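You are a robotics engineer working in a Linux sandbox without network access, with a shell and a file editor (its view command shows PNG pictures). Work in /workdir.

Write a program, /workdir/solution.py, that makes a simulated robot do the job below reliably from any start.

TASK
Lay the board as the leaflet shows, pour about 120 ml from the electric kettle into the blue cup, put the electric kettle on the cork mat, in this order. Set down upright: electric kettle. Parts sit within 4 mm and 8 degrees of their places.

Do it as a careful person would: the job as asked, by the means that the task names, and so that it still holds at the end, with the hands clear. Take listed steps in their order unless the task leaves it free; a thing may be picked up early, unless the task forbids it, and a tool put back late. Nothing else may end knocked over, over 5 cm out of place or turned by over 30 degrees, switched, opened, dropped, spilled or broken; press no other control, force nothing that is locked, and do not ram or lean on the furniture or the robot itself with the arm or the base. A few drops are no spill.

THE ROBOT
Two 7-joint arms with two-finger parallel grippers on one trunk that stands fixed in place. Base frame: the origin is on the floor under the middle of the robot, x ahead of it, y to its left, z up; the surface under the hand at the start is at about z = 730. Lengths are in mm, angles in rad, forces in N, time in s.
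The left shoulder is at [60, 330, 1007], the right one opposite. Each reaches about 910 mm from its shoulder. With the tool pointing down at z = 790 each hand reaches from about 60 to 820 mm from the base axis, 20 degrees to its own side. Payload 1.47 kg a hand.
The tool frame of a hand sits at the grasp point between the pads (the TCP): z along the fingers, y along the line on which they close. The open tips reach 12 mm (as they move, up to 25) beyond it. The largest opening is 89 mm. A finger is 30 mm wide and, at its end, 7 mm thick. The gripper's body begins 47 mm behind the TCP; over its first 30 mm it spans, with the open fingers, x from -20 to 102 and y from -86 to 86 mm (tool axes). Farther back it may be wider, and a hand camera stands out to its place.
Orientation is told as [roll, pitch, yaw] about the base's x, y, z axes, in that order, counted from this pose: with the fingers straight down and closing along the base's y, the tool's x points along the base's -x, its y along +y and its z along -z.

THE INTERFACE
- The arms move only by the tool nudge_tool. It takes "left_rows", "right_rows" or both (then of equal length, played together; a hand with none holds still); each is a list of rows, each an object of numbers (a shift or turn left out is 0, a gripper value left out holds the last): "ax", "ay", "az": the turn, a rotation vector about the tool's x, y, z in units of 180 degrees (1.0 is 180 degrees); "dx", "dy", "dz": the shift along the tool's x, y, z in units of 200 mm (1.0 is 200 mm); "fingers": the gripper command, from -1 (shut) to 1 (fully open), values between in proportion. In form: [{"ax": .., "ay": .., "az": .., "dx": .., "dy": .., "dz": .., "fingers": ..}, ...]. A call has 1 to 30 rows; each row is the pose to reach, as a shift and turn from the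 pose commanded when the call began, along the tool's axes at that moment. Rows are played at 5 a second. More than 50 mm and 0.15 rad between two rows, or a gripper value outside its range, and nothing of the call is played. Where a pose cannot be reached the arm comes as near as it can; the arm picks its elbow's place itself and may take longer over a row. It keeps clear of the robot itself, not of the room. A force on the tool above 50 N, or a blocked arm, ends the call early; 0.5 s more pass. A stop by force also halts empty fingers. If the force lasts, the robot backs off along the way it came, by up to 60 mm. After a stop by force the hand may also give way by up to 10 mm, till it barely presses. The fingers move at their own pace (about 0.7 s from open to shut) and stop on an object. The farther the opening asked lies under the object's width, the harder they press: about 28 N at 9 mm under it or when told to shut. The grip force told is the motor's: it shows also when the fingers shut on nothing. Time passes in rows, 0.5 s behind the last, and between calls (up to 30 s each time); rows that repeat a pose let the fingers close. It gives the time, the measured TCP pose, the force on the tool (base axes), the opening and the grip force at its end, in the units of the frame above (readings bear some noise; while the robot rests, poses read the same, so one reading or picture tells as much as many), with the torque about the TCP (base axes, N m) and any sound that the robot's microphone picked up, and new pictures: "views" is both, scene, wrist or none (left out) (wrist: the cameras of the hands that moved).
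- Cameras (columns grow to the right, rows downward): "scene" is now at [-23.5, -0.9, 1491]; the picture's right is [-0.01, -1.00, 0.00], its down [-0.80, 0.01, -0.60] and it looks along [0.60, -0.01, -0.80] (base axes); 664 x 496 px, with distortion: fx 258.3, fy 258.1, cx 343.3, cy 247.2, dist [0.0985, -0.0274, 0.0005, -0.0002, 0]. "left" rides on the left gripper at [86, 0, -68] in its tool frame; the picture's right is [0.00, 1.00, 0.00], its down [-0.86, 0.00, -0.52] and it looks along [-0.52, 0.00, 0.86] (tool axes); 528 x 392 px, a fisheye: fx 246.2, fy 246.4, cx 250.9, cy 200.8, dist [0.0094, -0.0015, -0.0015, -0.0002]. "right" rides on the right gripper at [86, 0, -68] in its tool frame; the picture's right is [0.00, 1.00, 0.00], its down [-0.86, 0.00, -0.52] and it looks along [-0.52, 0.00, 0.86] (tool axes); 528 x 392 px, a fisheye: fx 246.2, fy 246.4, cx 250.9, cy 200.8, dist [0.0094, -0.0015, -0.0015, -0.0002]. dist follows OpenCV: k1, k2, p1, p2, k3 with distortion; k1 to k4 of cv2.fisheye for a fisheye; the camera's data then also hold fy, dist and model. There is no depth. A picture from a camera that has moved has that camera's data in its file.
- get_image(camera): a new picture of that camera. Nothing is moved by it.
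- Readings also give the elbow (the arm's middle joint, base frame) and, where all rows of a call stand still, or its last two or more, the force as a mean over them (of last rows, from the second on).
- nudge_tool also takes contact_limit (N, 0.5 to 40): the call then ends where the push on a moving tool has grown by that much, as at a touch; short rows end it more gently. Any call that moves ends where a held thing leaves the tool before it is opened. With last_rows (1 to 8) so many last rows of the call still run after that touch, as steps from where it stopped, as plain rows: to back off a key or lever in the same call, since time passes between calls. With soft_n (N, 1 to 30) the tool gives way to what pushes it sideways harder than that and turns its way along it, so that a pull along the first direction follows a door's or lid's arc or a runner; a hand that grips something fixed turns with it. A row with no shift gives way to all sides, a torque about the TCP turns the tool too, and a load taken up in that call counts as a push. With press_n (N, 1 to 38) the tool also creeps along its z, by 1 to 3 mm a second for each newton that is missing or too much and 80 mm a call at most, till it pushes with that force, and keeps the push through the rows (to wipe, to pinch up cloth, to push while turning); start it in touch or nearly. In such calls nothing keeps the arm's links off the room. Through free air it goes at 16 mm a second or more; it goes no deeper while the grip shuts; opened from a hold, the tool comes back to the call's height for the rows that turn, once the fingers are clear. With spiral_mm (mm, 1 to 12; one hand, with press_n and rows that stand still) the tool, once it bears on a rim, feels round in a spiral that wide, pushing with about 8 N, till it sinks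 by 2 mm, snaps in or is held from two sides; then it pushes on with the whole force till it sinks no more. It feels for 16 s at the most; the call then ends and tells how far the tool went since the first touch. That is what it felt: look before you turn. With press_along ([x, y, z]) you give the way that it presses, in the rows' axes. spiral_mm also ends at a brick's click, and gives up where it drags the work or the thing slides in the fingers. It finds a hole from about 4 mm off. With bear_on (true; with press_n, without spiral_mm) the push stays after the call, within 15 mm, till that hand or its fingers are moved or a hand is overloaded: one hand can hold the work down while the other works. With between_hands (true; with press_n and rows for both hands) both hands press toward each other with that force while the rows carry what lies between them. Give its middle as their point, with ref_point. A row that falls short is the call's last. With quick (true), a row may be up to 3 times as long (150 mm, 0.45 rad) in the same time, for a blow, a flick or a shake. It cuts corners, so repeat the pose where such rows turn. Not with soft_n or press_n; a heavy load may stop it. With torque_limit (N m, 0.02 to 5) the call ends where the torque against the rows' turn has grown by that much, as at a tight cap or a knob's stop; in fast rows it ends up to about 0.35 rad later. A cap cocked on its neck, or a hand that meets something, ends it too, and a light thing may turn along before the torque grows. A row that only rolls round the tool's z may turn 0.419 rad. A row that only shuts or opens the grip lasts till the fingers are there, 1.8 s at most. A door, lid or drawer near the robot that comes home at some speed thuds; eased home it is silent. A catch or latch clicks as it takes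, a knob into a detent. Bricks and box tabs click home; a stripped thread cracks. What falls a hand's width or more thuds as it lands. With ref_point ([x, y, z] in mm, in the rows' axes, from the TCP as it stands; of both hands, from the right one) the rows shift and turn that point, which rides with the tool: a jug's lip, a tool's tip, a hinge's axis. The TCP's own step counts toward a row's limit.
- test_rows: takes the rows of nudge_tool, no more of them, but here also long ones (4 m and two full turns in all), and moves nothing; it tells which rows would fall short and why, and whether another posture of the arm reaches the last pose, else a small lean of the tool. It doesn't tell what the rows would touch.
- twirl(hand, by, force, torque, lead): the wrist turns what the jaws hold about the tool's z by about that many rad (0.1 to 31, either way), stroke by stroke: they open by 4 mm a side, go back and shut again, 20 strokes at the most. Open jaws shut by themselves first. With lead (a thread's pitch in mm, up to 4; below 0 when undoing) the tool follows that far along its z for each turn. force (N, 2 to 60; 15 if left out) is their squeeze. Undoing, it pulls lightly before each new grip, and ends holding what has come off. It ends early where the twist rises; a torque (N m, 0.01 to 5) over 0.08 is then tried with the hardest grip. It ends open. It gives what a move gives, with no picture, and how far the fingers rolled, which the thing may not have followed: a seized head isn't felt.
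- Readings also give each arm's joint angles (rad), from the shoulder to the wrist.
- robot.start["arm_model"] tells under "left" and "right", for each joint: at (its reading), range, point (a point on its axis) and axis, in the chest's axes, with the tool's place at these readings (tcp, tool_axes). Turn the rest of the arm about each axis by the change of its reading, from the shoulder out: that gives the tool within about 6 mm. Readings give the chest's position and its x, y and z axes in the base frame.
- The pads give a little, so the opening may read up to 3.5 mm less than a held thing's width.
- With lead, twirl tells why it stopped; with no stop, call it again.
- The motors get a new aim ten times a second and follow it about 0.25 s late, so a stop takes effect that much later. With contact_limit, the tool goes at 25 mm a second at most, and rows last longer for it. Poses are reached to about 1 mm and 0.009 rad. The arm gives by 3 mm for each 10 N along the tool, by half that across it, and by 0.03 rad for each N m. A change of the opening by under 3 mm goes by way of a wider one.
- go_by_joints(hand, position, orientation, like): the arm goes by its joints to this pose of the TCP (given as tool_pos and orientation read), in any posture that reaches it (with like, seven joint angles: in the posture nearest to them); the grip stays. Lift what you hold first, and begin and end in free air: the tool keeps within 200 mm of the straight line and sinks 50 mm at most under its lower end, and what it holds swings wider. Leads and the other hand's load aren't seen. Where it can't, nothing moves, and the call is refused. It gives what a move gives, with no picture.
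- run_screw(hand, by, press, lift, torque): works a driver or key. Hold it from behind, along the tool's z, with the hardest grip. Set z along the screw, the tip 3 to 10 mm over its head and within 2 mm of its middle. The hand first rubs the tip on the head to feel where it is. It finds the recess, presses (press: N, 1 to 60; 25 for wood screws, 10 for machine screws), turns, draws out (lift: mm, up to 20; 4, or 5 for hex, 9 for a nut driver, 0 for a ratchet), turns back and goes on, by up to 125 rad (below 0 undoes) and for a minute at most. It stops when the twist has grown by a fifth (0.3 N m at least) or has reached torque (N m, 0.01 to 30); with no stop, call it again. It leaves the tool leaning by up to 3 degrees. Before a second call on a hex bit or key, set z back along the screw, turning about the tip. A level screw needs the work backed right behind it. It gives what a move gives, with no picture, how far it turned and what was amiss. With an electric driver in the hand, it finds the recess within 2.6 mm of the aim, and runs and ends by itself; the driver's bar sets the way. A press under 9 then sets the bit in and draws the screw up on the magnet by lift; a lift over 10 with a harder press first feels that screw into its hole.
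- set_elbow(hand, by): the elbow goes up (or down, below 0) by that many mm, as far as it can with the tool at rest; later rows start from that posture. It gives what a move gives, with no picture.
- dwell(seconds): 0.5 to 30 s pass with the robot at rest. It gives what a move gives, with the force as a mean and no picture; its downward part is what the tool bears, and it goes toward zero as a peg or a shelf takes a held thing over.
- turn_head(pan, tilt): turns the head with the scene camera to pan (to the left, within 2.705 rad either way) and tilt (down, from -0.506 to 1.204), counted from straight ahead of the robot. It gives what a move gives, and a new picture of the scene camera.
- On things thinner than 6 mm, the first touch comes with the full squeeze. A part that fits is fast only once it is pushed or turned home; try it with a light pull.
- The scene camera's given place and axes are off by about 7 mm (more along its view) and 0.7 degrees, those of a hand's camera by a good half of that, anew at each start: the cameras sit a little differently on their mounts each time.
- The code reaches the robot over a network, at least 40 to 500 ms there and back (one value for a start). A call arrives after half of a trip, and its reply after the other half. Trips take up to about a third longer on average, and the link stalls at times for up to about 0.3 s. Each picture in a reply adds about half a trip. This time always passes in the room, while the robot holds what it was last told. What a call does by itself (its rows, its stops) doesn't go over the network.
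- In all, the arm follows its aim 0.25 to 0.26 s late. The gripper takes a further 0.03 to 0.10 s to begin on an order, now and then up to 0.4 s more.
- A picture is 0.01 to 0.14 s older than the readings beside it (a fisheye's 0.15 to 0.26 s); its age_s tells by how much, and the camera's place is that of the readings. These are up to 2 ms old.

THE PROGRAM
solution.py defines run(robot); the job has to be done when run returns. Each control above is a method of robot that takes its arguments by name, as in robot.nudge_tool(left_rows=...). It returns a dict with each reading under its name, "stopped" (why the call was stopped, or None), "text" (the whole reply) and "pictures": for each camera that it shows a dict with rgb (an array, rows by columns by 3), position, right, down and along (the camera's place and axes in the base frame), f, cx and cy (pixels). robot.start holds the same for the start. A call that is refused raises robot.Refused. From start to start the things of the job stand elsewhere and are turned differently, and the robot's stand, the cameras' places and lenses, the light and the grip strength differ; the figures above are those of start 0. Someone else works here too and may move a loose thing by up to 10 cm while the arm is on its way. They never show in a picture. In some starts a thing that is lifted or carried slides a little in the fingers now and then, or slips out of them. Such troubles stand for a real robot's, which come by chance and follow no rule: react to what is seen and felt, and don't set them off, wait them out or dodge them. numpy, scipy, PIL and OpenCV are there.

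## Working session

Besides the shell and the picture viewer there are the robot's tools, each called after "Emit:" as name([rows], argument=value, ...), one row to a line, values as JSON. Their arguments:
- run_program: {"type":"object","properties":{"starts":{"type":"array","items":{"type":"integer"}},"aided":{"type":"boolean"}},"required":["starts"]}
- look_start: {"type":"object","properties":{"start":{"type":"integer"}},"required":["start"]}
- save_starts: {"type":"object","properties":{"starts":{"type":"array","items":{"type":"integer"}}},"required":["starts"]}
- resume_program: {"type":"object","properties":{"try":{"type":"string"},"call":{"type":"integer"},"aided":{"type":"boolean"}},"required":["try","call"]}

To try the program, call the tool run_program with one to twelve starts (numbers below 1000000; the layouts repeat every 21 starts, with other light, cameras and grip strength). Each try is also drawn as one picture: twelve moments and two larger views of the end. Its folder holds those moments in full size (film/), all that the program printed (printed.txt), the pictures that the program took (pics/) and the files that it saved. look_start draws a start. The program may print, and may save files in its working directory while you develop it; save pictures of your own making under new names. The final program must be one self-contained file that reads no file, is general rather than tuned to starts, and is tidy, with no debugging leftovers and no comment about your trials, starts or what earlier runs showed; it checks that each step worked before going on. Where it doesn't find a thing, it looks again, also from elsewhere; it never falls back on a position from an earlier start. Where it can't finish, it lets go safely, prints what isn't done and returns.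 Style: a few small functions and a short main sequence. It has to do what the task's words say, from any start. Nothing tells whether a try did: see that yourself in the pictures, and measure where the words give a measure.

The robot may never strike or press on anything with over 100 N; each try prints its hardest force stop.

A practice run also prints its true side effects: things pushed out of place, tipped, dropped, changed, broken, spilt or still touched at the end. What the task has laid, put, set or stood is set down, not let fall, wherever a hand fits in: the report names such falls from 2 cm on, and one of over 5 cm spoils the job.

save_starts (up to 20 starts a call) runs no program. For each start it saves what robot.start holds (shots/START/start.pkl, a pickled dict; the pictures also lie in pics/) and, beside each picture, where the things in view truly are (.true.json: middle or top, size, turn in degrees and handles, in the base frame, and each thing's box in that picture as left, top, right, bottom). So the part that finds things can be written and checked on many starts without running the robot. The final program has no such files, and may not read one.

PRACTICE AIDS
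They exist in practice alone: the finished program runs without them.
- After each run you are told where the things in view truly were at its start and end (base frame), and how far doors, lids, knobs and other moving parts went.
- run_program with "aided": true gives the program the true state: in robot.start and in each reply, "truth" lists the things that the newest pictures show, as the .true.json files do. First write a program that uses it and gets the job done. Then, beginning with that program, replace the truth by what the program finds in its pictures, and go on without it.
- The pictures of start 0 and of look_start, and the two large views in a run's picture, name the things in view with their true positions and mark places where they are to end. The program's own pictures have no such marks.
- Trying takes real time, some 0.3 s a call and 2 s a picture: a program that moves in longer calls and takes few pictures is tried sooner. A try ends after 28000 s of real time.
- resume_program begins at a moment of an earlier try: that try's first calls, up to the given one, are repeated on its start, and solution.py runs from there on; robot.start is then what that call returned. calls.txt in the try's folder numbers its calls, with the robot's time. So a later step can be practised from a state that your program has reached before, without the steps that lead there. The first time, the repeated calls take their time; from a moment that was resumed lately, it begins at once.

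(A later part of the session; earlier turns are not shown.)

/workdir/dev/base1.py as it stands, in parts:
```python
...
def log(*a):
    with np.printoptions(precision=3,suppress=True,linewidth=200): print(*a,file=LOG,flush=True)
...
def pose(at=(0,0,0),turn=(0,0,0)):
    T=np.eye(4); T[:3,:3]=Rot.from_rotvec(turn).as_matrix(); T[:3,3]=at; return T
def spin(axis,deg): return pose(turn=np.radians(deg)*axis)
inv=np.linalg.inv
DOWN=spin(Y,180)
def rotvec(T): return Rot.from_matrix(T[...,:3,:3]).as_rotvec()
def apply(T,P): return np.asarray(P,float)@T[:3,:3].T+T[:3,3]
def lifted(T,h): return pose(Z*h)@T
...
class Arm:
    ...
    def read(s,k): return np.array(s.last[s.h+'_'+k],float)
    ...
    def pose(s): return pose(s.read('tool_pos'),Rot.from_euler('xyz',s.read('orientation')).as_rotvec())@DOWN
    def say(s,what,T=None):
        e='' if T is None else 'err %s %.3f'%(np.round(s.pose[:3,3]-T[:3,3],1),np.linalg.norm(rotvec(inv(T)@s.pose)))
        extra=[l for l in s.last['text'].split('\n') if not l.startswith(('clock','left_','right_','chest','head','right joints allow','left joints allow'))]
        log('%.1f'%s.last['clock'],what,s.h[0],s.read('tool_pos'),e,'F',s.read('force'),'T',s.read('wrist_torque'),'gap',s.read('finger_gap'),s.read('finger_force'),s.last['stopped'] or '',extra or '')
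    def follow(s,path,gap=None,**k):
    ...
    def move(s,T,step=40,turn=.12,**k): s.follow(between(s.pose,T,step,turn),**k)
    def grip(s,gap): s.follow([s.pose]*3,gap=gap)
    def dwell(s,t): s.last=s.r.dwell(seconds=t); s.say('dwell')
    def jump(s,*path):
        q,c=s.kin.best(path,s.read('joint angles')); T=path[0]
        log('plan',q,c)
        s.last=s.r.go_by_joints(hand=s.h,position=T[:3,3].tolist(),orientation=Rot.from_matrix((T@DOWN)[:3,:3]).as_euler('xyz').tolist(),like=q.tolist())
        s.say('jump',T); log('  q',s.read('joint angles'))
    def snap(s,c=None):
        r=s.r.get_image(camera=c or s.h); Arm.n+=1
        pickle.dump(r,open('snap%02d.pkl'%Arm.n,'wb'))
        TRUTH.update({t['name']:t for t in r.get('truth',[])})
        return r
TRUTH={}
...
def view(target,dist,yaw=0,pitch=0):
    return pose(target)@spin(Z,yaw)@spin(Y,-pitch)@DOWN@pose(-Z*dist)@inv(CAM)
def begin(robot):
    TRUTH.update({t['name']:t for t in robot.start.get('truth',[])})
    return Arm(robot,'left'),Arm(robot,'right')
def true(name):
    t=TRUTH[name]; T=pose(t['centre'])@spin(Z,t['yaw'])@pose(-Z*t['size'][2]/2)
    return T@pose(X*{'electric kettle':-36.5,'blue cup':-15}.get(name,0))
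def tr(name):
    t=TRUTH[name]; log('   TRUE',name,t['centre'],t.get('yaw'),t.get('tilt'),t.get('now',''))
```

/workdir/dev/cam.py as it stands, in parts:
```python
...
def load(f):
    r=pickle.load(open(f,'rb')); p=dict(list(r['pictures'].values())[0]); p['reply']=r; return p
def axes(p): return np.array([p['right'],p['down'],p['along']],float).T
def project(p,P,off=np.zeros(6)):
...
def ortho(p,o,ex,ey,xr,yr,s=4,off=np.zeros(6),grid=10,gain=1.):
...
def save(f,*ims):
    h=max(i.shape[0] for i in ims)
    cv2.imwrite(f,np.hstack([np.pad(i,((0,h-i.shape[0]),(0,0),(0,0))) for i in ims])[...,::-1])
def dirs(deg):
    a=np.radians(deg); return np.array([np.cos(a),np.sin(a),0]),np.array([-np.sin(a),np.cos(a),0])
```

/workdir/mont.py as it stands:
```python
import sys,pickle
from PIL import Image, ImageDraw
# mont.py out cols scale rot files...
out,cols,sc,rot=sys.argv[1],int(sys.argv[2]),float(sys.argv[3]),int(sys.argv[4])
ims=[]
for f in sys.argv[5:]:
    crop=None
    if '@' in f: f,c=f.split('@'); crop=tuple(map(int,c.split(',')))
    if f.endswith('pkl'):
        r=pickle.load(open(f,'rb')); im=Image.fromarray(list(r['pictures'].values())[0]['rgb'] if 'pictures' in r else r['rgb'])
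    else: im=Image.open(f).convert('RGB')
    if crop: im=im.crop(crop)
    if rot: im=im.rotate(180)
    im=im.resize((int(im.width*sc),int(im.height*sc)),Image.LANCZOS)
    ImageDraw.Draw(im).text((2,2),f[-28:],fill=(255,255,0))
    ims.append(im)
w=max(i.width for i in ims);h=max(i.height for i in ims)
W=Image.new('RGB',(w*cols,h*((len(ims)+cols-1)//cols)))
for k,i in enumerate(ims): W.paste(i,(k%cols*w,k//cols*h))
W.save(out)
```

View /workdir/pics/a.png

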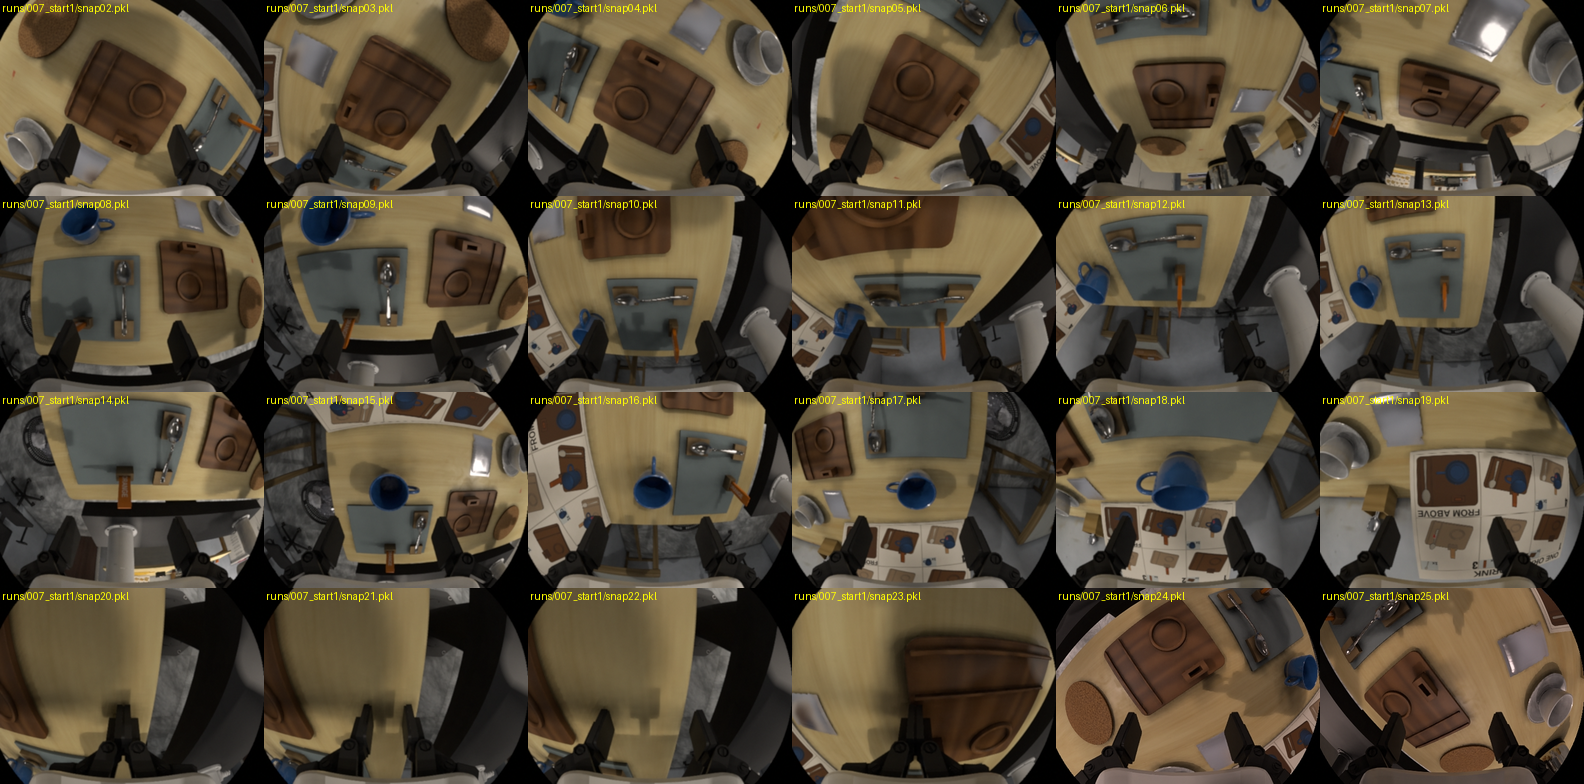

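```bash
cd /workdir; cat > /tmp/fit.py <<'E'
import sys; sys.path.insert(0,'dev')
from cam import *
from scipy.optimize import least_squares
np.set_printoptions(precision=2,suppress=True,linewidth=200)
R='runs/007_start1/'
def rect(cx,cy,a,b,z,m,n):
    P=[];N=[]
    for s in (1,-1):
        for t in np.linspace(-a+m,a-m,n): P.append([cx+t,cy+s*b,z]);N.append([0,s,0])
        for t in np.linspace(-b+m,b-m,n): P.append([cx+s*a,cy+t,z]);N.append([s,0,0])
    return P,N
def model(x):
    P,N=rect(0,0,x[9],x[10],x[11],16,30); P2,N2=rect(*x[12:17],2,8)
    Q=Rot.from_rotvec([0,0,np.radians(x[2])]).as_matrix()
    return np.array(P+P2)@Q.T+[x[0],x[1],730],np.array(N+N2)@Q.T
def off(x): return np.r_[x[3:6],np.radians(x[6:9])]
def pr(p,P,x):
    q=dict(p); q['f']=p['f']*(1+x[17]/100); q['fy']=p['fy']*(1+x[17]/100); return project(q,P,off(x))
offs={}
for nm,ids,x0 in [('left',range(2,6),[448,48,-88]),('right',range(24,28),[367,44,-86])]:
  for free in (0,1):
    pics=[load(R+'snap%02d.pkl'%i) for i in ids]
    x0=np.r_[x0[:3],np.zeros(6),100,85,12,-35,62,12,4,40,0]; x=x0.copy()
    sig=np.r_[99,99,99,4,4,4,.5,.5,.5,[5,5,5] if free else [.01,.01,5],9,9,9,9,9 if free else .01,2 if free else .001]
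    for rng in [8,5,3,2,2]:
        P,N=model(x); obs=[]
        for p in pics:
            u=pr(p,P,x); t=pr(p,P+np.cross(N,[0,0,1]),x)-u; n=t[:,::-1]*[1,-1]; n/=np.linalg.norm(n,axis=1)[:,None]; n*=np.sign(((pr(p,P+N,x)-u)*n).sum(1))[:,None]
            s=np.arange(-rng-1,rng+1.01,.1); q=(u[:,None]+n[:,None]*s[:,None]).astype(np.float32)
            g=cv2.remap(cv2.GaussianBlur(p['rgb'].astype(np.float32).mean(2),(0,0),.7),q[...,0],q[...,1],cv2.INTER_CUBIC)
            d=g[:,20:]-g[:,:-20]; k=d.argmax(1); ok=(d.max(1)>6)&(k>0)&(k<d.shape[1]-1)
            ok[:120]&=((P-p['position'])*N).sum(1)[:120]>0
            obs.append((u+n*s[k+10][:,None],n,ok))
        def res(x):
            P,_=model(x); return np.concatenate([((pr(p,P,x)-u)*n).sum(1)[ok] for p,(u,n,ok) in zip(pics,obs)]+[.3*(x-x0)/sig])
        r=least_squares(res,x,loss='soft_l1',f_scale=.3); x=r.x
    print(nm,x,np.median(abs(r.fun)),len(r.fun))
    if not free: offs[nm]=off(x)
pickle.dump(offs,open('/tmp/offs.pkl','wb'))
E
python3 /tmp/fit.py
```

```text
left [447.8   47.65 -88.29   1.39  -0.42   2.37  -0.06   0.08  -0.09 100.    84.99  10.63 -34.72  61.75  11.6    3.79  40.    -0.  ] 0.20472588141418002 604
left [447.85  47.69 -88.35   1.67   0.68 -20.45   0.12   0.05  -0.03 110.05  93.44  13.12 -38.1   67.67  12.72   4.19  45.65  -0.86] 0.18276731318330292 602
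right [368.11  44.53 -85.39  -1.42  -0.37  -3.85   0.34   0.02  -0.04 100.    85.01  10.17 -34.73  61.8   11.86   4.09  40.    -0.  ] 0.1067528045036602 541
right [368.91  44.93 -85.66  -1.    -0.94   0.02   0.29  -0.07   0.2   98.9   84.14   9.05 -34.44  61.1   11.74   4.07  38.05  -0.11] 0.10033098243357522 541
```

```bash
cd /workdir; cat > /tmp/a.py <<'E'
import sys; sys.path.insert(0,'dev')
from cam import *
off=pickle.load(open('/tmp/offs.pkl','rb'))['left']
R='runs/007_start1/'; L=lambda i: load(R+'snap%02d.pkl'%i); Z=[0,0,1]
ex,ey=dirs(0); o=np.array([394,231,750.])
a=ortho(L(10),o+[0,0,8],ex,ey,(-90,90),(-30,30),s=4,gain=1.5,off=off)
a2=ortho(L(8),o+[0,0,8],ex,ey,(-90,90),(-30,30),s=4,gain=1.5,off=off)
b=ortho(L(11),o,ex,Z,(-90,90),(-20,40),s=4,gain=1.5,off=off)
o=np.array([343,316,738.])
c=ortho(L(12),o,ex,Z,(-20,20),(-5,115),s=6,gain=1.5,off=off)
d=ortho(L(14),o,ey,Z,(-20,20),(-5,115),s=6,gain=1.5,off=off)
ex,ey=dirs(-91); o=np.array([547,304,730.])-15*ex
e=ortho(L(18),o,ex,Z,(-50,80),(-20,100),s=3,gain=1.5,off=off)
f=ortho(L(15),o+[0,0,72],ex,ey,(-50,80),(-60,60),s=3,gain=1.5,off=off)
save('pics/a.png',np.vstack([a,a2,b]),c,d,np.vstack([e,f]))
ex,ey=dirs(-88.3); o=np.array([447.8,47.7,744.])
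ims=[ortho(L(i),o,ex,ey,(-110,110),(-95,95),s=3.5,gain=1.6,off=off).astype(float) for i in range(2,6)]
# leaflet: homography from undistorted view
p=load('runs/003_start0/snap04.pkl'); A=axes(p)
u=ortho(p,p['position']+A[:,2]*200,-A[:,0],A[:,1],(-60,130),(-110,50),s=4,grid=0)
m=((u[...,0].astype(int)-u[...,1]>8)&(u.mean(2)<75)|(u[...,2]>u[...,0])&(u.mean(2)<75)).astype(np.uint8); m=cv2.morphologyEx(m,cv2.MORPH_OPEN,np.ones((9,9)))
c=max(cv2.findContours(m,0,1)[0],key=cv2.contourArea)[:,0].astype(float)
q=cv2.approxPolyN(cv2.convexHull(c.astype(np.float32)),4).reshape(4,2)
ls=[]
for i in range(4):
    a_,b_=q[i],q[(i+1)%4]; t=(b_-a_)/np.linalg.norm(b_-a_); s=(c-a_)@t/np.linalg.norm(b_-a_); k=(abs((c-a_)@[t[1],-t[0]])<8)&(s>.15)&(s<.85)
    vx,vy,x,y=cv2.fitLine(c[k].astype(np.float32),2,0,.01,.01).ravel(); ls.append(np.cross([x,y,1],[x+vx*100,y+vy*100,1]))
q=np.array([np.cross(ls[i-1],ls[i]) for i in range(4)]); q=q[:,:2]/q[:,2:]
dst=np.array([[(110+100*np.sign(v[0]))*3.5,(95+85*np.sign(v[1]))*3.5] for v in q-q.mean(0)])
w=cv2.warpPerspective(u,cv2.getPerspectiveTransform(q.astype(np.float32),dst.astype(np.float32)),(770,665)); w=(255*(w/255.)**.6).astype(np.uint8)
for x in range(-100,101,10):
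    for y in range(-90,91,10): cv2.circle(w,(int((110+x)*3.5),int((95-y)*3.5)),1,(0,255,0) if x%50==0 or y%50==0 else (0,255,255),-1)
save('pics/b.png',np.mean(ims,0).astype(np.uint8),w)
E
python3 /tmp/a.py
```

```text
(no output)
```

View /workdir/pics/a.png

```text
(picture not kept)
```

View /workdir/pics/b.png

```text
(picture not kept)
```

```bash
cd /workdir
cat dev/base1.py > solution.py; cat >> solution.py <<'E'
def fine(A,T):
    A.move(T,20)
    for _ in range(2):
        if np.linalg.norm(A.pose[:3,3]-T[:3,3])>.4: A.move(T)
    A.say('fine',T)
def transfer(A,name,hold,goal,gap,rise,ogap):
    A.snap('scene'); G=true(name)@hold; P=true('serving board')@goal@hold
    yaw=lambda T: np.arctan2(-T[1,0],-T[0,0])
    f=lambda T:(yaw(T)+.7)%(2*np.pi)
    d=f(P)-f(G); n=int(max(abs(d)/.12,12))
    path=[lifted(pose(G[:3,3]+(P-G)[:3,3]*i/n,Z*(yaw(G)+d*i/n))@DOWN,rise) for i in range(n+1)]
    A.jump(lifted(G,200),*path[::4]); A.move(lifted(G,90),gap=gap); A.snap(); G=true(name)@hold
    fine(A,lifted(G,35)); A.snap(); fine(A,G); A.grip(0); A.say('grip'); A.snap(); tr(name)
    A.move(lifted(G,rise),8); A.snap(); tr(name); A.follow(path); A.snap()
    P=true('serving board')@goal@hold
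    fine(A,lifted(P,35 if 'stick' in name else 10)); A.snap(); tr(name)
    A.move(lifted(P,-2),2,contact_limit=4); A.say('down',P); A.snap(); tr(name)
    A.grip(ogap); A.move(lifted(A.pose,120),15); A.snap(); tr(name); log(inv(true('serving board')@goal)@true(name))
def run(robot):
    L,R=begin(robot)
    R.move(pose([330,-450,1157])@DOWN); L.move(pose([330,450,1157])@DOWN)
    transfer(L,'drink stick',pose([0,0,78])@DOWN,pose([-35,62,12]),40,60,30)
    transfer(L,'long teaspoon',pose([5,0,27])@DOWN,pose([70,0,12])@spin(Z,90),30,120,22)
    transfer(L,'blue cup',pose([0,0,68])@spin(Z,135)@DOWN,pose([-35,-25,12]),89,130,89)
    L.move(pose([330,450,1100])@pose(turn=rotvec(L.pose))); L.snap('scene')
E
```

```text
(no output)
```

Emit:
run_program(starts=[7], aided=true)

```text
start 7: the program ran to its end; ended at 110 s after 81 calls; force stops 0; side effects: none; picture: runs/008_start7/film.png
truly, at the start (base frame, mm): serving board middle [395.0, 11.0, 750.0], turned 122.0 degrees; drink stick middle [311.0, 285.0, 790.0], turned -85.0 degrees; long teaspoon middle [369.0, 205.0, 757.0], turned 5.0 degrees; blue cup middle [314.0, 394.0, 774.0], turned 20.0 degrees; electric kettle middle [601.0, -349.0, 831.0], turned -85.0 degrees; cork mat middle [312.0, -258.0, 734.0], turned -17.0 degrees; kettle lid middle [598.0, -314.0, 924.0], turned to -0.0 degrees (shut 0.0, open 82.0); crockery board middle [361.0, 290.0, 748.0], turned -85.0 degrees; cup middle [614.0, -117.0, 767.0], turned -86.0 degrees; kettle switch middle [606.0, -405.0, 929.0], turned to -0.0 degrees (shut 0.0, open 14.0); saucer middle [613.0, -100.0, 741.0], turned -90.0 degrees; silver sachet middle [587.0, 48.0, 733.0]
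truly, at the end (base frame, mm): serving board middle [395.0, 11.0, 750.0], turned 122.0 degrees; drink stick middle [326.0, 11.0, 759.0], turned -141.0 degrees; long teaspoon middle [356.0, 75.0, 753.0], turned -149.0 degrees; blue cup middle [427.0, 7.0, 778.0], turned 122.0 degrees; electric kettle middle [601.0, -349.0, 831.0], turned -85.0 degrees; cork mat middle [312.0, -258.0, 734.0], turned -17.0 degrees; kettle switch middle [606.0, -405.0, 929.0], turned to -0.0 degrees (shut 0.0, open 14.0); kettle lid middle [598.0, -314.0, 924.0], turned to -0.0 degrees (shut 0.0, open 82.0); crockery board middle [361.0, 290.0, 748.0], turned -85.0 degrees
truly, parts that move: kettle lid turns from 0 (shut) to 82 (open) degrees: -0 at the start, -0 to -0 on the way, -0 at the end; kettle switch turns from 0 (shut) to 14 (open) degrees: -0 at the start, -0 to -0 on the way, -0 at the end
```

```bash
cd /workdir; R=$(ls -d runs/* | tail -1); cat $R/log.txt | cut -c1-150; python3 mont.py pics/a.png 6 0.9 0 $R/snap{03,04,05,07,08,09,12,13,14,16,17,18,21,22,23,25,26,27}.pkl@110,110,400,392
```

```text
plan [ 1.07  -1.013 -0.584  2.517 -0.487  1.555  2.399] 1.5978283338819594
12.2 jump l [ 310.6  285.1 1015.2] err [-0.4  0.1 -0.3] 0.004 F [ 0.7  0.4 -0.3] T [0.01 0.01 0.  ] gap 88.6 0.1  
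  q [ 0.967 -0.963 -0.529  2.527 -0.431  1.513  2.328]
16.1 fine l [310.9 285.2 850.5] err [-0.1  0.2  0. ] 0.003 F [-0.2 -0.5 -0.1] T [ 0.   -0.01  0.02] gap 40.4 0.0  
19.3 fine l [310.7 284.7 815.1] err [-0.3 -0.3 -0.4] 0.003 F [-0.9 -0.1  0.2] T [ 0.02 -0.01  0.01] gap 40.4 0.0  
21.1 grip l [311.  284.7 815.4]  F [-0.3  0.7 -1.2] T [-0.01 -0.03  0.  ] gap 6.7 22.7  
   TRUE drink stick [311.0, 285.0, 790.0] -85.0 0 
   TRUE drink stick [311.0, 286.0, 851.0] -85.0 0 
33.2 fine l [360.7 -52.4 855. ] err [-0.3 -0.9  0. ] 0.009 F [ 0.6  0.2 -0.8] T [0.02 0.02 0.03] gap 6.7 23.3  
   TRUE drink stick [361.0, -53.0, 830.0] 122.0 0 
35.5 move l [360.2 -53.  847.5] err [-0.8 -1.5 29.5] 0.009 F [-0.2 -0.2  0.4] T [-0.01 -0.01 -0.01] gap 6.7 22.7 stopped in row 6 (left hand): the for
35.5 down l [360.2 -53.  847.5] err [-0.8 -1.5 27.5] 0.009 F [-0.2 -0.2  0.4] T [-0.01 -0.01 -0.01] gap 6.7 22.7 stopped in row 6 (left hand): the for
   TRUE drink stick [360.0, -53.0, 823.0] 122.0 0 
   TRUE drink stick [329.0, 2.0, 768.0] -58.0 108 
[[ -1.      0.      0.     62.342]
 [ -0.     -1.      0.     -1.26 ]
 [  0.      0.      1.    -26.5  ]
 [  0.      0.      0.      1.   ]]
plan [ 1.747 -1.068 -0.981  2.377 -0.815  1.56  -1.921] 9.09906793143887e-12
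43.7 jump l [373.5 205.6 976.7] err [-0.5  0.2  0.2] 0.004 F [-0.2  0.2  0. ] T [-0.02  0.   -0.01] gap 30.0 0.0  
  q [ 1.71  -1.028 -0.974  2.382 -0.785  1.527 -1.95 ]
48.6 fine l [373.6 205.8 811.7] err [-0.4  0.4  0.2] 0.003 F [ 0.1 -0.5 -0.3] T [0.04 0.01 0.  ] gap 30.0 0.1  
50.0 fine l [374.1 205.7 776.5] err [0.1 0.3 0. ] 0.006 F [-0.7 -0.5  0.2] T [0.   0.01 0.01] gap 30.0 0.0  
51.7 grip l [374.  205.8 775.8]  F [0.  0.3 0.1] T [ 0.01  0.   -0.02] gap 6.7 22.8  
   TRUE long teaspoon [369.0, 205.0, 757.0] 5.0 1 
   TRUE long teaspoon [369.0, 205.0, 879.0] 4.0 1 
67.9 fine l [353.8  67.4 778.5] err [ 0.1 -0.3 -0.5] 0.002 F [0.5 0.6 0.3] T [-0.02  0.04  0.  ] gap 6.7 22.0  
   TRUE long teaspoon [358.0, 70.0, 761.0] -148.0 9 
69.5 move l [353.8  67.5 777.3] err [ 0.1 -0.2 10.3] 0.002 F [-0.2 -0.1 -0.3] T [ 0.02 -0.03 -0.01] gap 6.7 22.2 stopped in row 3 (left hand): the for
69.5 down l [353.8  67.5 777.3] err [ 0.1 -0.2  8.3] 0.002 F [-0.2 -0.1 -0.3] T [ 0.02 -0.03 -0.01] gap 6.7 22.2 stopped in row 3 (left hand): the for
   TRUE long teaspoon [358.0, 70.0, 760.0] -148.0 10 
   TRUE long teaspoon [356.0, 75.0, 754.0] -149.0 41 
[[ 1.     0.017  0.    -0.841]
 [-0.017  1.     0.    -4.942]
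 [ 0.     0.     1.     4.5  ]
 [ 0.     0.     0.     1.   ]]
plan [ 0.873 -1.194 -0.676  2.537 -0.625  1.68   0.071] 0.49368140761877255
76.7 jump l [ 299.5  389.6 1005.9] err [-0.4  0.7 -0.1] 0.004 F [-0.5 -0.6  0.2] T [-0.01  0.   -0.01] gap 22.1 0.1  
  q [ 0.916 -1.225 -0.691  2.531 -0.648  1.71   0.099]
81.5 fine l [300.6 389.6 841.2] err [0.7 0.7 0.2] 0.004 F [ 0.7  0.4 -0.2] T [ 0.02  0.03 -0.02] gap 88.7 0.0  
84.7 fine l [300.1 388.7 805.9] err [ 0.2 -0.2 -0.1] 0.005 F [ 0.2 -0.1  1.2] T [-0.02  0.03 -0.01] gap 88.7 0.0  
86.6 grip l [299.8 388.7 806. ]  F [-0.3  0.1  0.1] T [ 0.02 -0.01  0.01] gap 79.6 22.9  
   TRUE blue cup [314.0, 394.0, 774.0] 20.0 0 
   TRUE blue cup [315.0, 394.0, 905.0] 20.0 0 
99.1 fine l [435.1  -5.6 819.8] err [ 0.4 -0.2 -0.2] 0.003 F [-0.1 -0.4 -1.5] T [0.   0.04 0.01] gap 79.6 23.0  
   TRUE blue cup [427.0, 7.0, 789.0] 122.0 0 
101.5 move l [435.3  -6.5 810. ] err [ 0.6 -1.1  2. ] 0.002 F [0.1 0.8 0. ] T [-0.04 -0.06 -0.03] gap 79.6 23.0 stopped in row 6 (left hand): the forc
101.5 down l [435.3  -6.5 810. ] err [ 0.6 -1.1  0. ] 0.002 F [0.1 0.8 0. ] T [-0.04 -0.06 -0.03] gap 79.6 23.0 stopped in row 6 (left hand): the forc
   TRUE blue cup [427.0, 7.0, 778.0] 122.0 0 
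   TRUE blue cup [427.0, 7.0, 778.0] 122.0 0 
[[ 1.    -0.     0.    -0.35 ]
 [-0.     1.     0.    -0.018]
 [ 0.     0.     1.     0.   ]
 [ 0.     0.     0.     1.   ]]
```

View /workdir/pics/a.png

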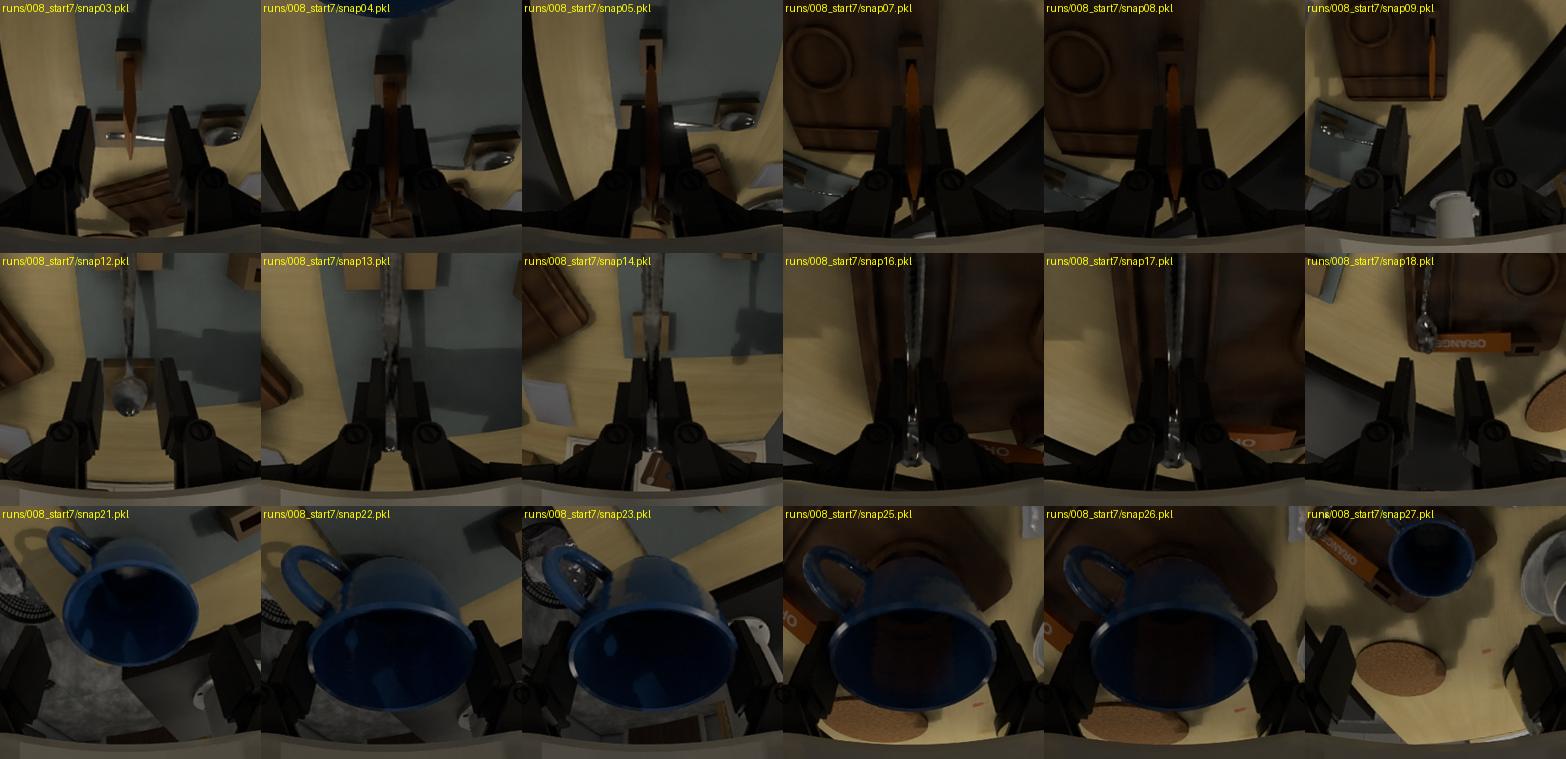

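```bash
cd /workdir; cat dev/base1.py > solution.py; cat >> solution.py <<'E'
def weigh(A,n=12):
    v=[]
    for i in range(n):
        A.last=A.r.dwell(seconds=.5); v.append(np.r_[A.read('force'),A.read('wrist_torque')])
    log('  weigh',np.mean(v,0),np.std(v,0)[[2,3]],'gap',A.read('finger_gap')); return np.mean(v,0)
def ktrue():
    t=TRUTH['electric kettle']; return pose(t['centre'])@spin(Z,t['yaw'])@spin(Y,-t['tilt'])@pose([-36.5,0,-101.5])
SP=np.array([-79,0,188.])
def run(robot):
    L,R=begin(robot)
    R.snap('scene'); K=true('electric kettle'); C=true('blue cup')[:3,3]
    H=pose([144,0,130])@spin(Z,-90)@spin(Y,75)@DOWN
    G=K@H; pre=G@pose(-Z*70)
    L.jump(view(C+Z*70,210,-70,50)); L.snap()
    def P(t,back=15,hz=None):
        h=max(835,765+188*np.cos(np.radians(t))+8) if hz is None else hz
        return pose([C[0],C[1],h])@spin(Z,-70)@pose(X*back)@spin(Y,-t)@pose(-SP)
    R.jump(lifted(pre,120),pre,G,P(0)@H,P(45)@H,P(90)@H)
    R.move(pre,gap=50); R.move(G,15); R.move(G); R.grip(0)
    R.move(lifted(G,40),3); R.move(lifted(G,110),10); weigh(R); R.snap('scene'); tr('electric kettle'); log(inv(K@inv(G))[:3,:3]@np.zeros(3),apply(inv(R.pose),apply(ktrue(),SP)),apply(inv(H),SP))
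    Hn=inv(ktrue())@R.pose
    R.move(P(10,hz=1020)@Hn,15,.06)
    for t in [20,30,40,45,50,55,60,64,68,72,76,80,84]:
        R.move(P(t)@Hn,8,.02); r=L.snap(); Hn=inv(ktrue())@R.pose
        log('tilt',t,TRUTH['electric kettle']['tilt'],TRUTH['electric kettle']['yaw'],'spout-cup',apply(ktrue(),SP)-C,'in tool',apply(inv(Hn),SP),[l for l in r['text'].split('\n') if 'sound' in l]); w=weigh(R,8)
        if t==20: w0=w
        if w[2]-w0[2]>1.3: break
    L.snap(); R.snap('scene'); log(TRUTH['blue cup'])
    R.move(P(40)@Hn,15,.06);R.move(P(10,hz=1020)@Hn,15,.06); R.move(lifted(G,110),15,.06); weigh(R); L.snap(); L.move(view(C+Z*70,170,-70,20)); L.snap()
E
```

```text
(no output)
```

Emit:
resume_program(try="008_start7", call=81, aided=true)

```text
start 7: the program ran to its end; ended at 335 s after 174 calls; force stops 0; side effects: kettle is still touched; picture: runs/009_start7/film.png
truly, at the start (base frame, mm): serving board middle [395.0, 11.0, 750.0], turned 122.0 degrees; drink stick middle [311.0, 285.0, 790.0], turned -85.0 degrees; long teaspoon middle [369.0, 205.0, 757.0], turned 5.0 degrees; blue cup middle [314.0, 394.0, 774.0], turned 20.0 degrees; electric kettle middle [601.0, -349.0, 831.0], turned -85.0 degrees; cork mat middle [312.0, -258.0, 734.0], turned -17.0 degrees; kettle lid middle [598.0, -314.0, 924.0], turned to -0.0 degrees (shut 0.0, open 82.0); crockery board middle [361.0, 290.0, 748.0], turned -85.0 degrees; cup middle [614.0, -117.0, 767.0], turned -86.0 degrees; kettle switch middle [606.0, -405.0, 929.0], turned to -0.0 degrees (shut 0.0, open 14.0); saucer middle [613.0, -100.0, 741.0], turned -90.0 degrees; silver sachet middle [587.0, 48.0, 733.0]
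truly, at the end (base frame, mm): serving board middle [395.0, 11.0, 750.0], turned 122.0 degrees; drink stick middle [326.0, 11.0, 759.0], turned -141.0 degrees; long teaspoon middle [356.0, 75.0, 753.0], turned -149.0 degrees; blue cup middle [427.0, 7.0, 778.0], turned 122.0 degrees; electric kettle middle [601.0, -346.0, 938.0], turned -89.0 degrees; cork mat middle [312.0, -258.0, 734.0], turned -17.0 degrees; kettle switch middle [613.0, -409.0, 1031.0], turned to 0.0 degrees (shut 0.0, open 14.0); kettle lid middle [610.0, -317.0, 1032.0], turned to -0.0 degrees (shut 0.0, open 82.0); silver sachet middle [587.0, 48.0, 733.0]; cup middle [614.0, -117.0, 767.0], turned -86.0 degrees; saucer middle [613.0, -100.0, 741.0], turned -90.0 degrees; crockery board middle [361.0, 290.0, 748.0], turned -85.0 degrees; wooden cutlery holder middle [838.0, -90.0, 776.0], turned -91.0 degrees; matt spoon middle [848.0, -102.0, 805.0], turned -35.0 degrees; matt spoon middle [851.0, -96.0, 802.0], turned -41.0 degrees; matt fork middle [855.0, -104.0, 806.0], turned -51.0 degrees
truly, parts that move: kettle lid turns from 0 (shut) to 82 (open) degrees: -0 at the start, -0 to -0 on the way, -0 at the end; kettle switch turns from 0 (shut) to 14 (open) degrees: -0 at the start, -0 to -0 on the way, 0 at the end
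```

```bash
cd /workdir; R=$(ls -d runs/* | tail -1); cat $R/log.txt | cut -c1-190; python3 mont.py pics/a.png 6 1 1 $(for f in $R/snap*.pkl; do echo $f@120,100,380,360; done | tail -n +4)
```

```text
plan [ 1.302 -0.178 -0.684  2.464  0.141  0.55   2.42 ] 2.730513073867453e-12
112.2 jump l [415.   48.7 910.5] err [-0.3  0.4  0.1] 0.005 F [ 0.1 -0.2  0.5] T [-0.02  0.   -0.02] gap 88.6 0.0  
  q [ 1.274 -0.175 -0.656  2.463  0.154  0.555  2.412]
plan [ 1.158 -0.757 -1.608  2.764 -0.311 -0.675 -0.642] 2.5780061529267453
117.1 jump r [ 543.3 -462.1  997. ] err [ 0.3 -0.1 -0.6] 0.005 F [0.  0.3 0.1] T [ 0.    0.03 -0.01] gap 89.1 0.0  
  q [ 1.162 -0.756 -1.618  2.761 -0.323 -0.677 -0.639]
  weigh [  0.025   0.075 -10.142  -1.167  -0.01   -0.009] [0.584 0.024] gap 37.1
   TRUE electric kettle [610.0, -357.0, 912.0] -88.0 14 
[0. 0. 0.] [   3.515 -230.639   12.71 ] [  56.024 -223.     -15.012]
tilt 20 20 -69.0 spout-cup [  2.554 -16.334 208.78 ] in tool [  -0.623 -231.314    9.406] []
  weigh [-0.188 -0.25  -9.65  -0.988 -0.366 -0.   ] [0.415 0.016] gap 37.6
tilt 30 31 -71.0 spout-cup [  9.315 -13.547 191.658] in tool [  -1.061 -230.175   12.3  ] []
  weigh [ -0.15    0.113 -10.     -0.794  -0.275  -0.006] [0.436 0.021] gap 37.6
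tilt 40 35 -72.0 spout-cup [  9.483  -6.112 191.609] in tool [  17.039 -228.751   13.932] []
  weigh [ 0.35   0.013 -9.938 -0.684 -0.191 -0.005] [0.394 0.019] gap 35.2
tilt 45 39 -72.0 spout-cup [  9.492  -1.14  182.537] in tool [  40.689 -224.979   16.627] []
  weigh [-0.012 -0.163 -9.887 -0.585 -0.176  0.002] [0.521 0.013] gap 31.2
tilt 50 43 -73.0 spout-cup [  9.106   1.916 175.491] in tool [  67.081 -218.132   19.366] []
  weigh [ 0.113 -0.125 -9.7   -0.479 -0.134 -0.007] [0.598 0.016] gap 27.2
tilt 55 54 -70.0 spout-cup [  3.897 -11.725 141.402] in tool [  70.718 -216.434   19.57 ] []
  weigh [-0.012  0.088 -9.925 -0.184 -0.06   0.006] [0.435 0.021] gap 27.2
tilt 60 60 -70.0 spout-cup [  5.678 -13.619 124.224] in tool [  71.303 -215.79    19.683] []
  weigh [-0.475  0.237 -9.912 -0.016 -0.001  0.005] [0.203 0.017] gap 27.2
tilt 64 64 -70.0 spout-cup [  4.144 -13.644 113.108] in tool [  69.315 -216.278   20.273] []
  weigh [ 0.025 -0.05  -9.888  0.104  0.041 -0.006] [0.516 0.016] gap 27.2
tilt 68 68 -70.0 spout-cup [  4.823 -13.257 100.314] in tool [  71.359 -217.192   20.581] []
  weigh [ -0.125   0.25  -10.1     0.19    0.064   0.006] [0.49  0.018] gap 27.2
tilt 72 71 -70.0 spout-cup [  4.217 -12.089  95.954] in tool [  71.972 -216.037   20.271] []
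  weigh [-0.05  -0.112 -9.963  0.295  0.107 -0.003] [0.453 0.011] gap 27.2
tilt 76 74 -72.0 spout-cup [ 7.519 -5.922 96.817] in tool [  80.564 -211.438   22.941] []
  weigh [ -0.037  -0.05  -10.113   0.333   0.15    0.001] [0.459 0.013] gap 26.7
tilt 80 79 -67.0 spout-cup [ -2.737 -10.832  94.127] in tool [  85.003 -211.863   16.925] []
  weigh [-0.088 -0.188 -9.438  0.445  0.191  0.001] [0.568 0.026] gap 26.7
tilt 84 83 -66.0 spout-cup [ -1.594 -14.988  94.903] in tool [  83.066 -210.951    9.567] []
  weigh [-0.037 -0.125 -8.488  0.501  0.191  0.001] [0.362 0.021] gap 27.5
{'name': 'blue cup', 'centre': [427.0, 7.0, 778.0], 'size': [110.0, 80.0, 72.0], 'yaw': 122.0, 'tilt': 0, 'foot_top_z': [742.0, 814.0]}
  weigh [ 0.308  0.158 -8.117 -1.084 -0.085 -0.002] [0.544 0.018] gap 27.6
```

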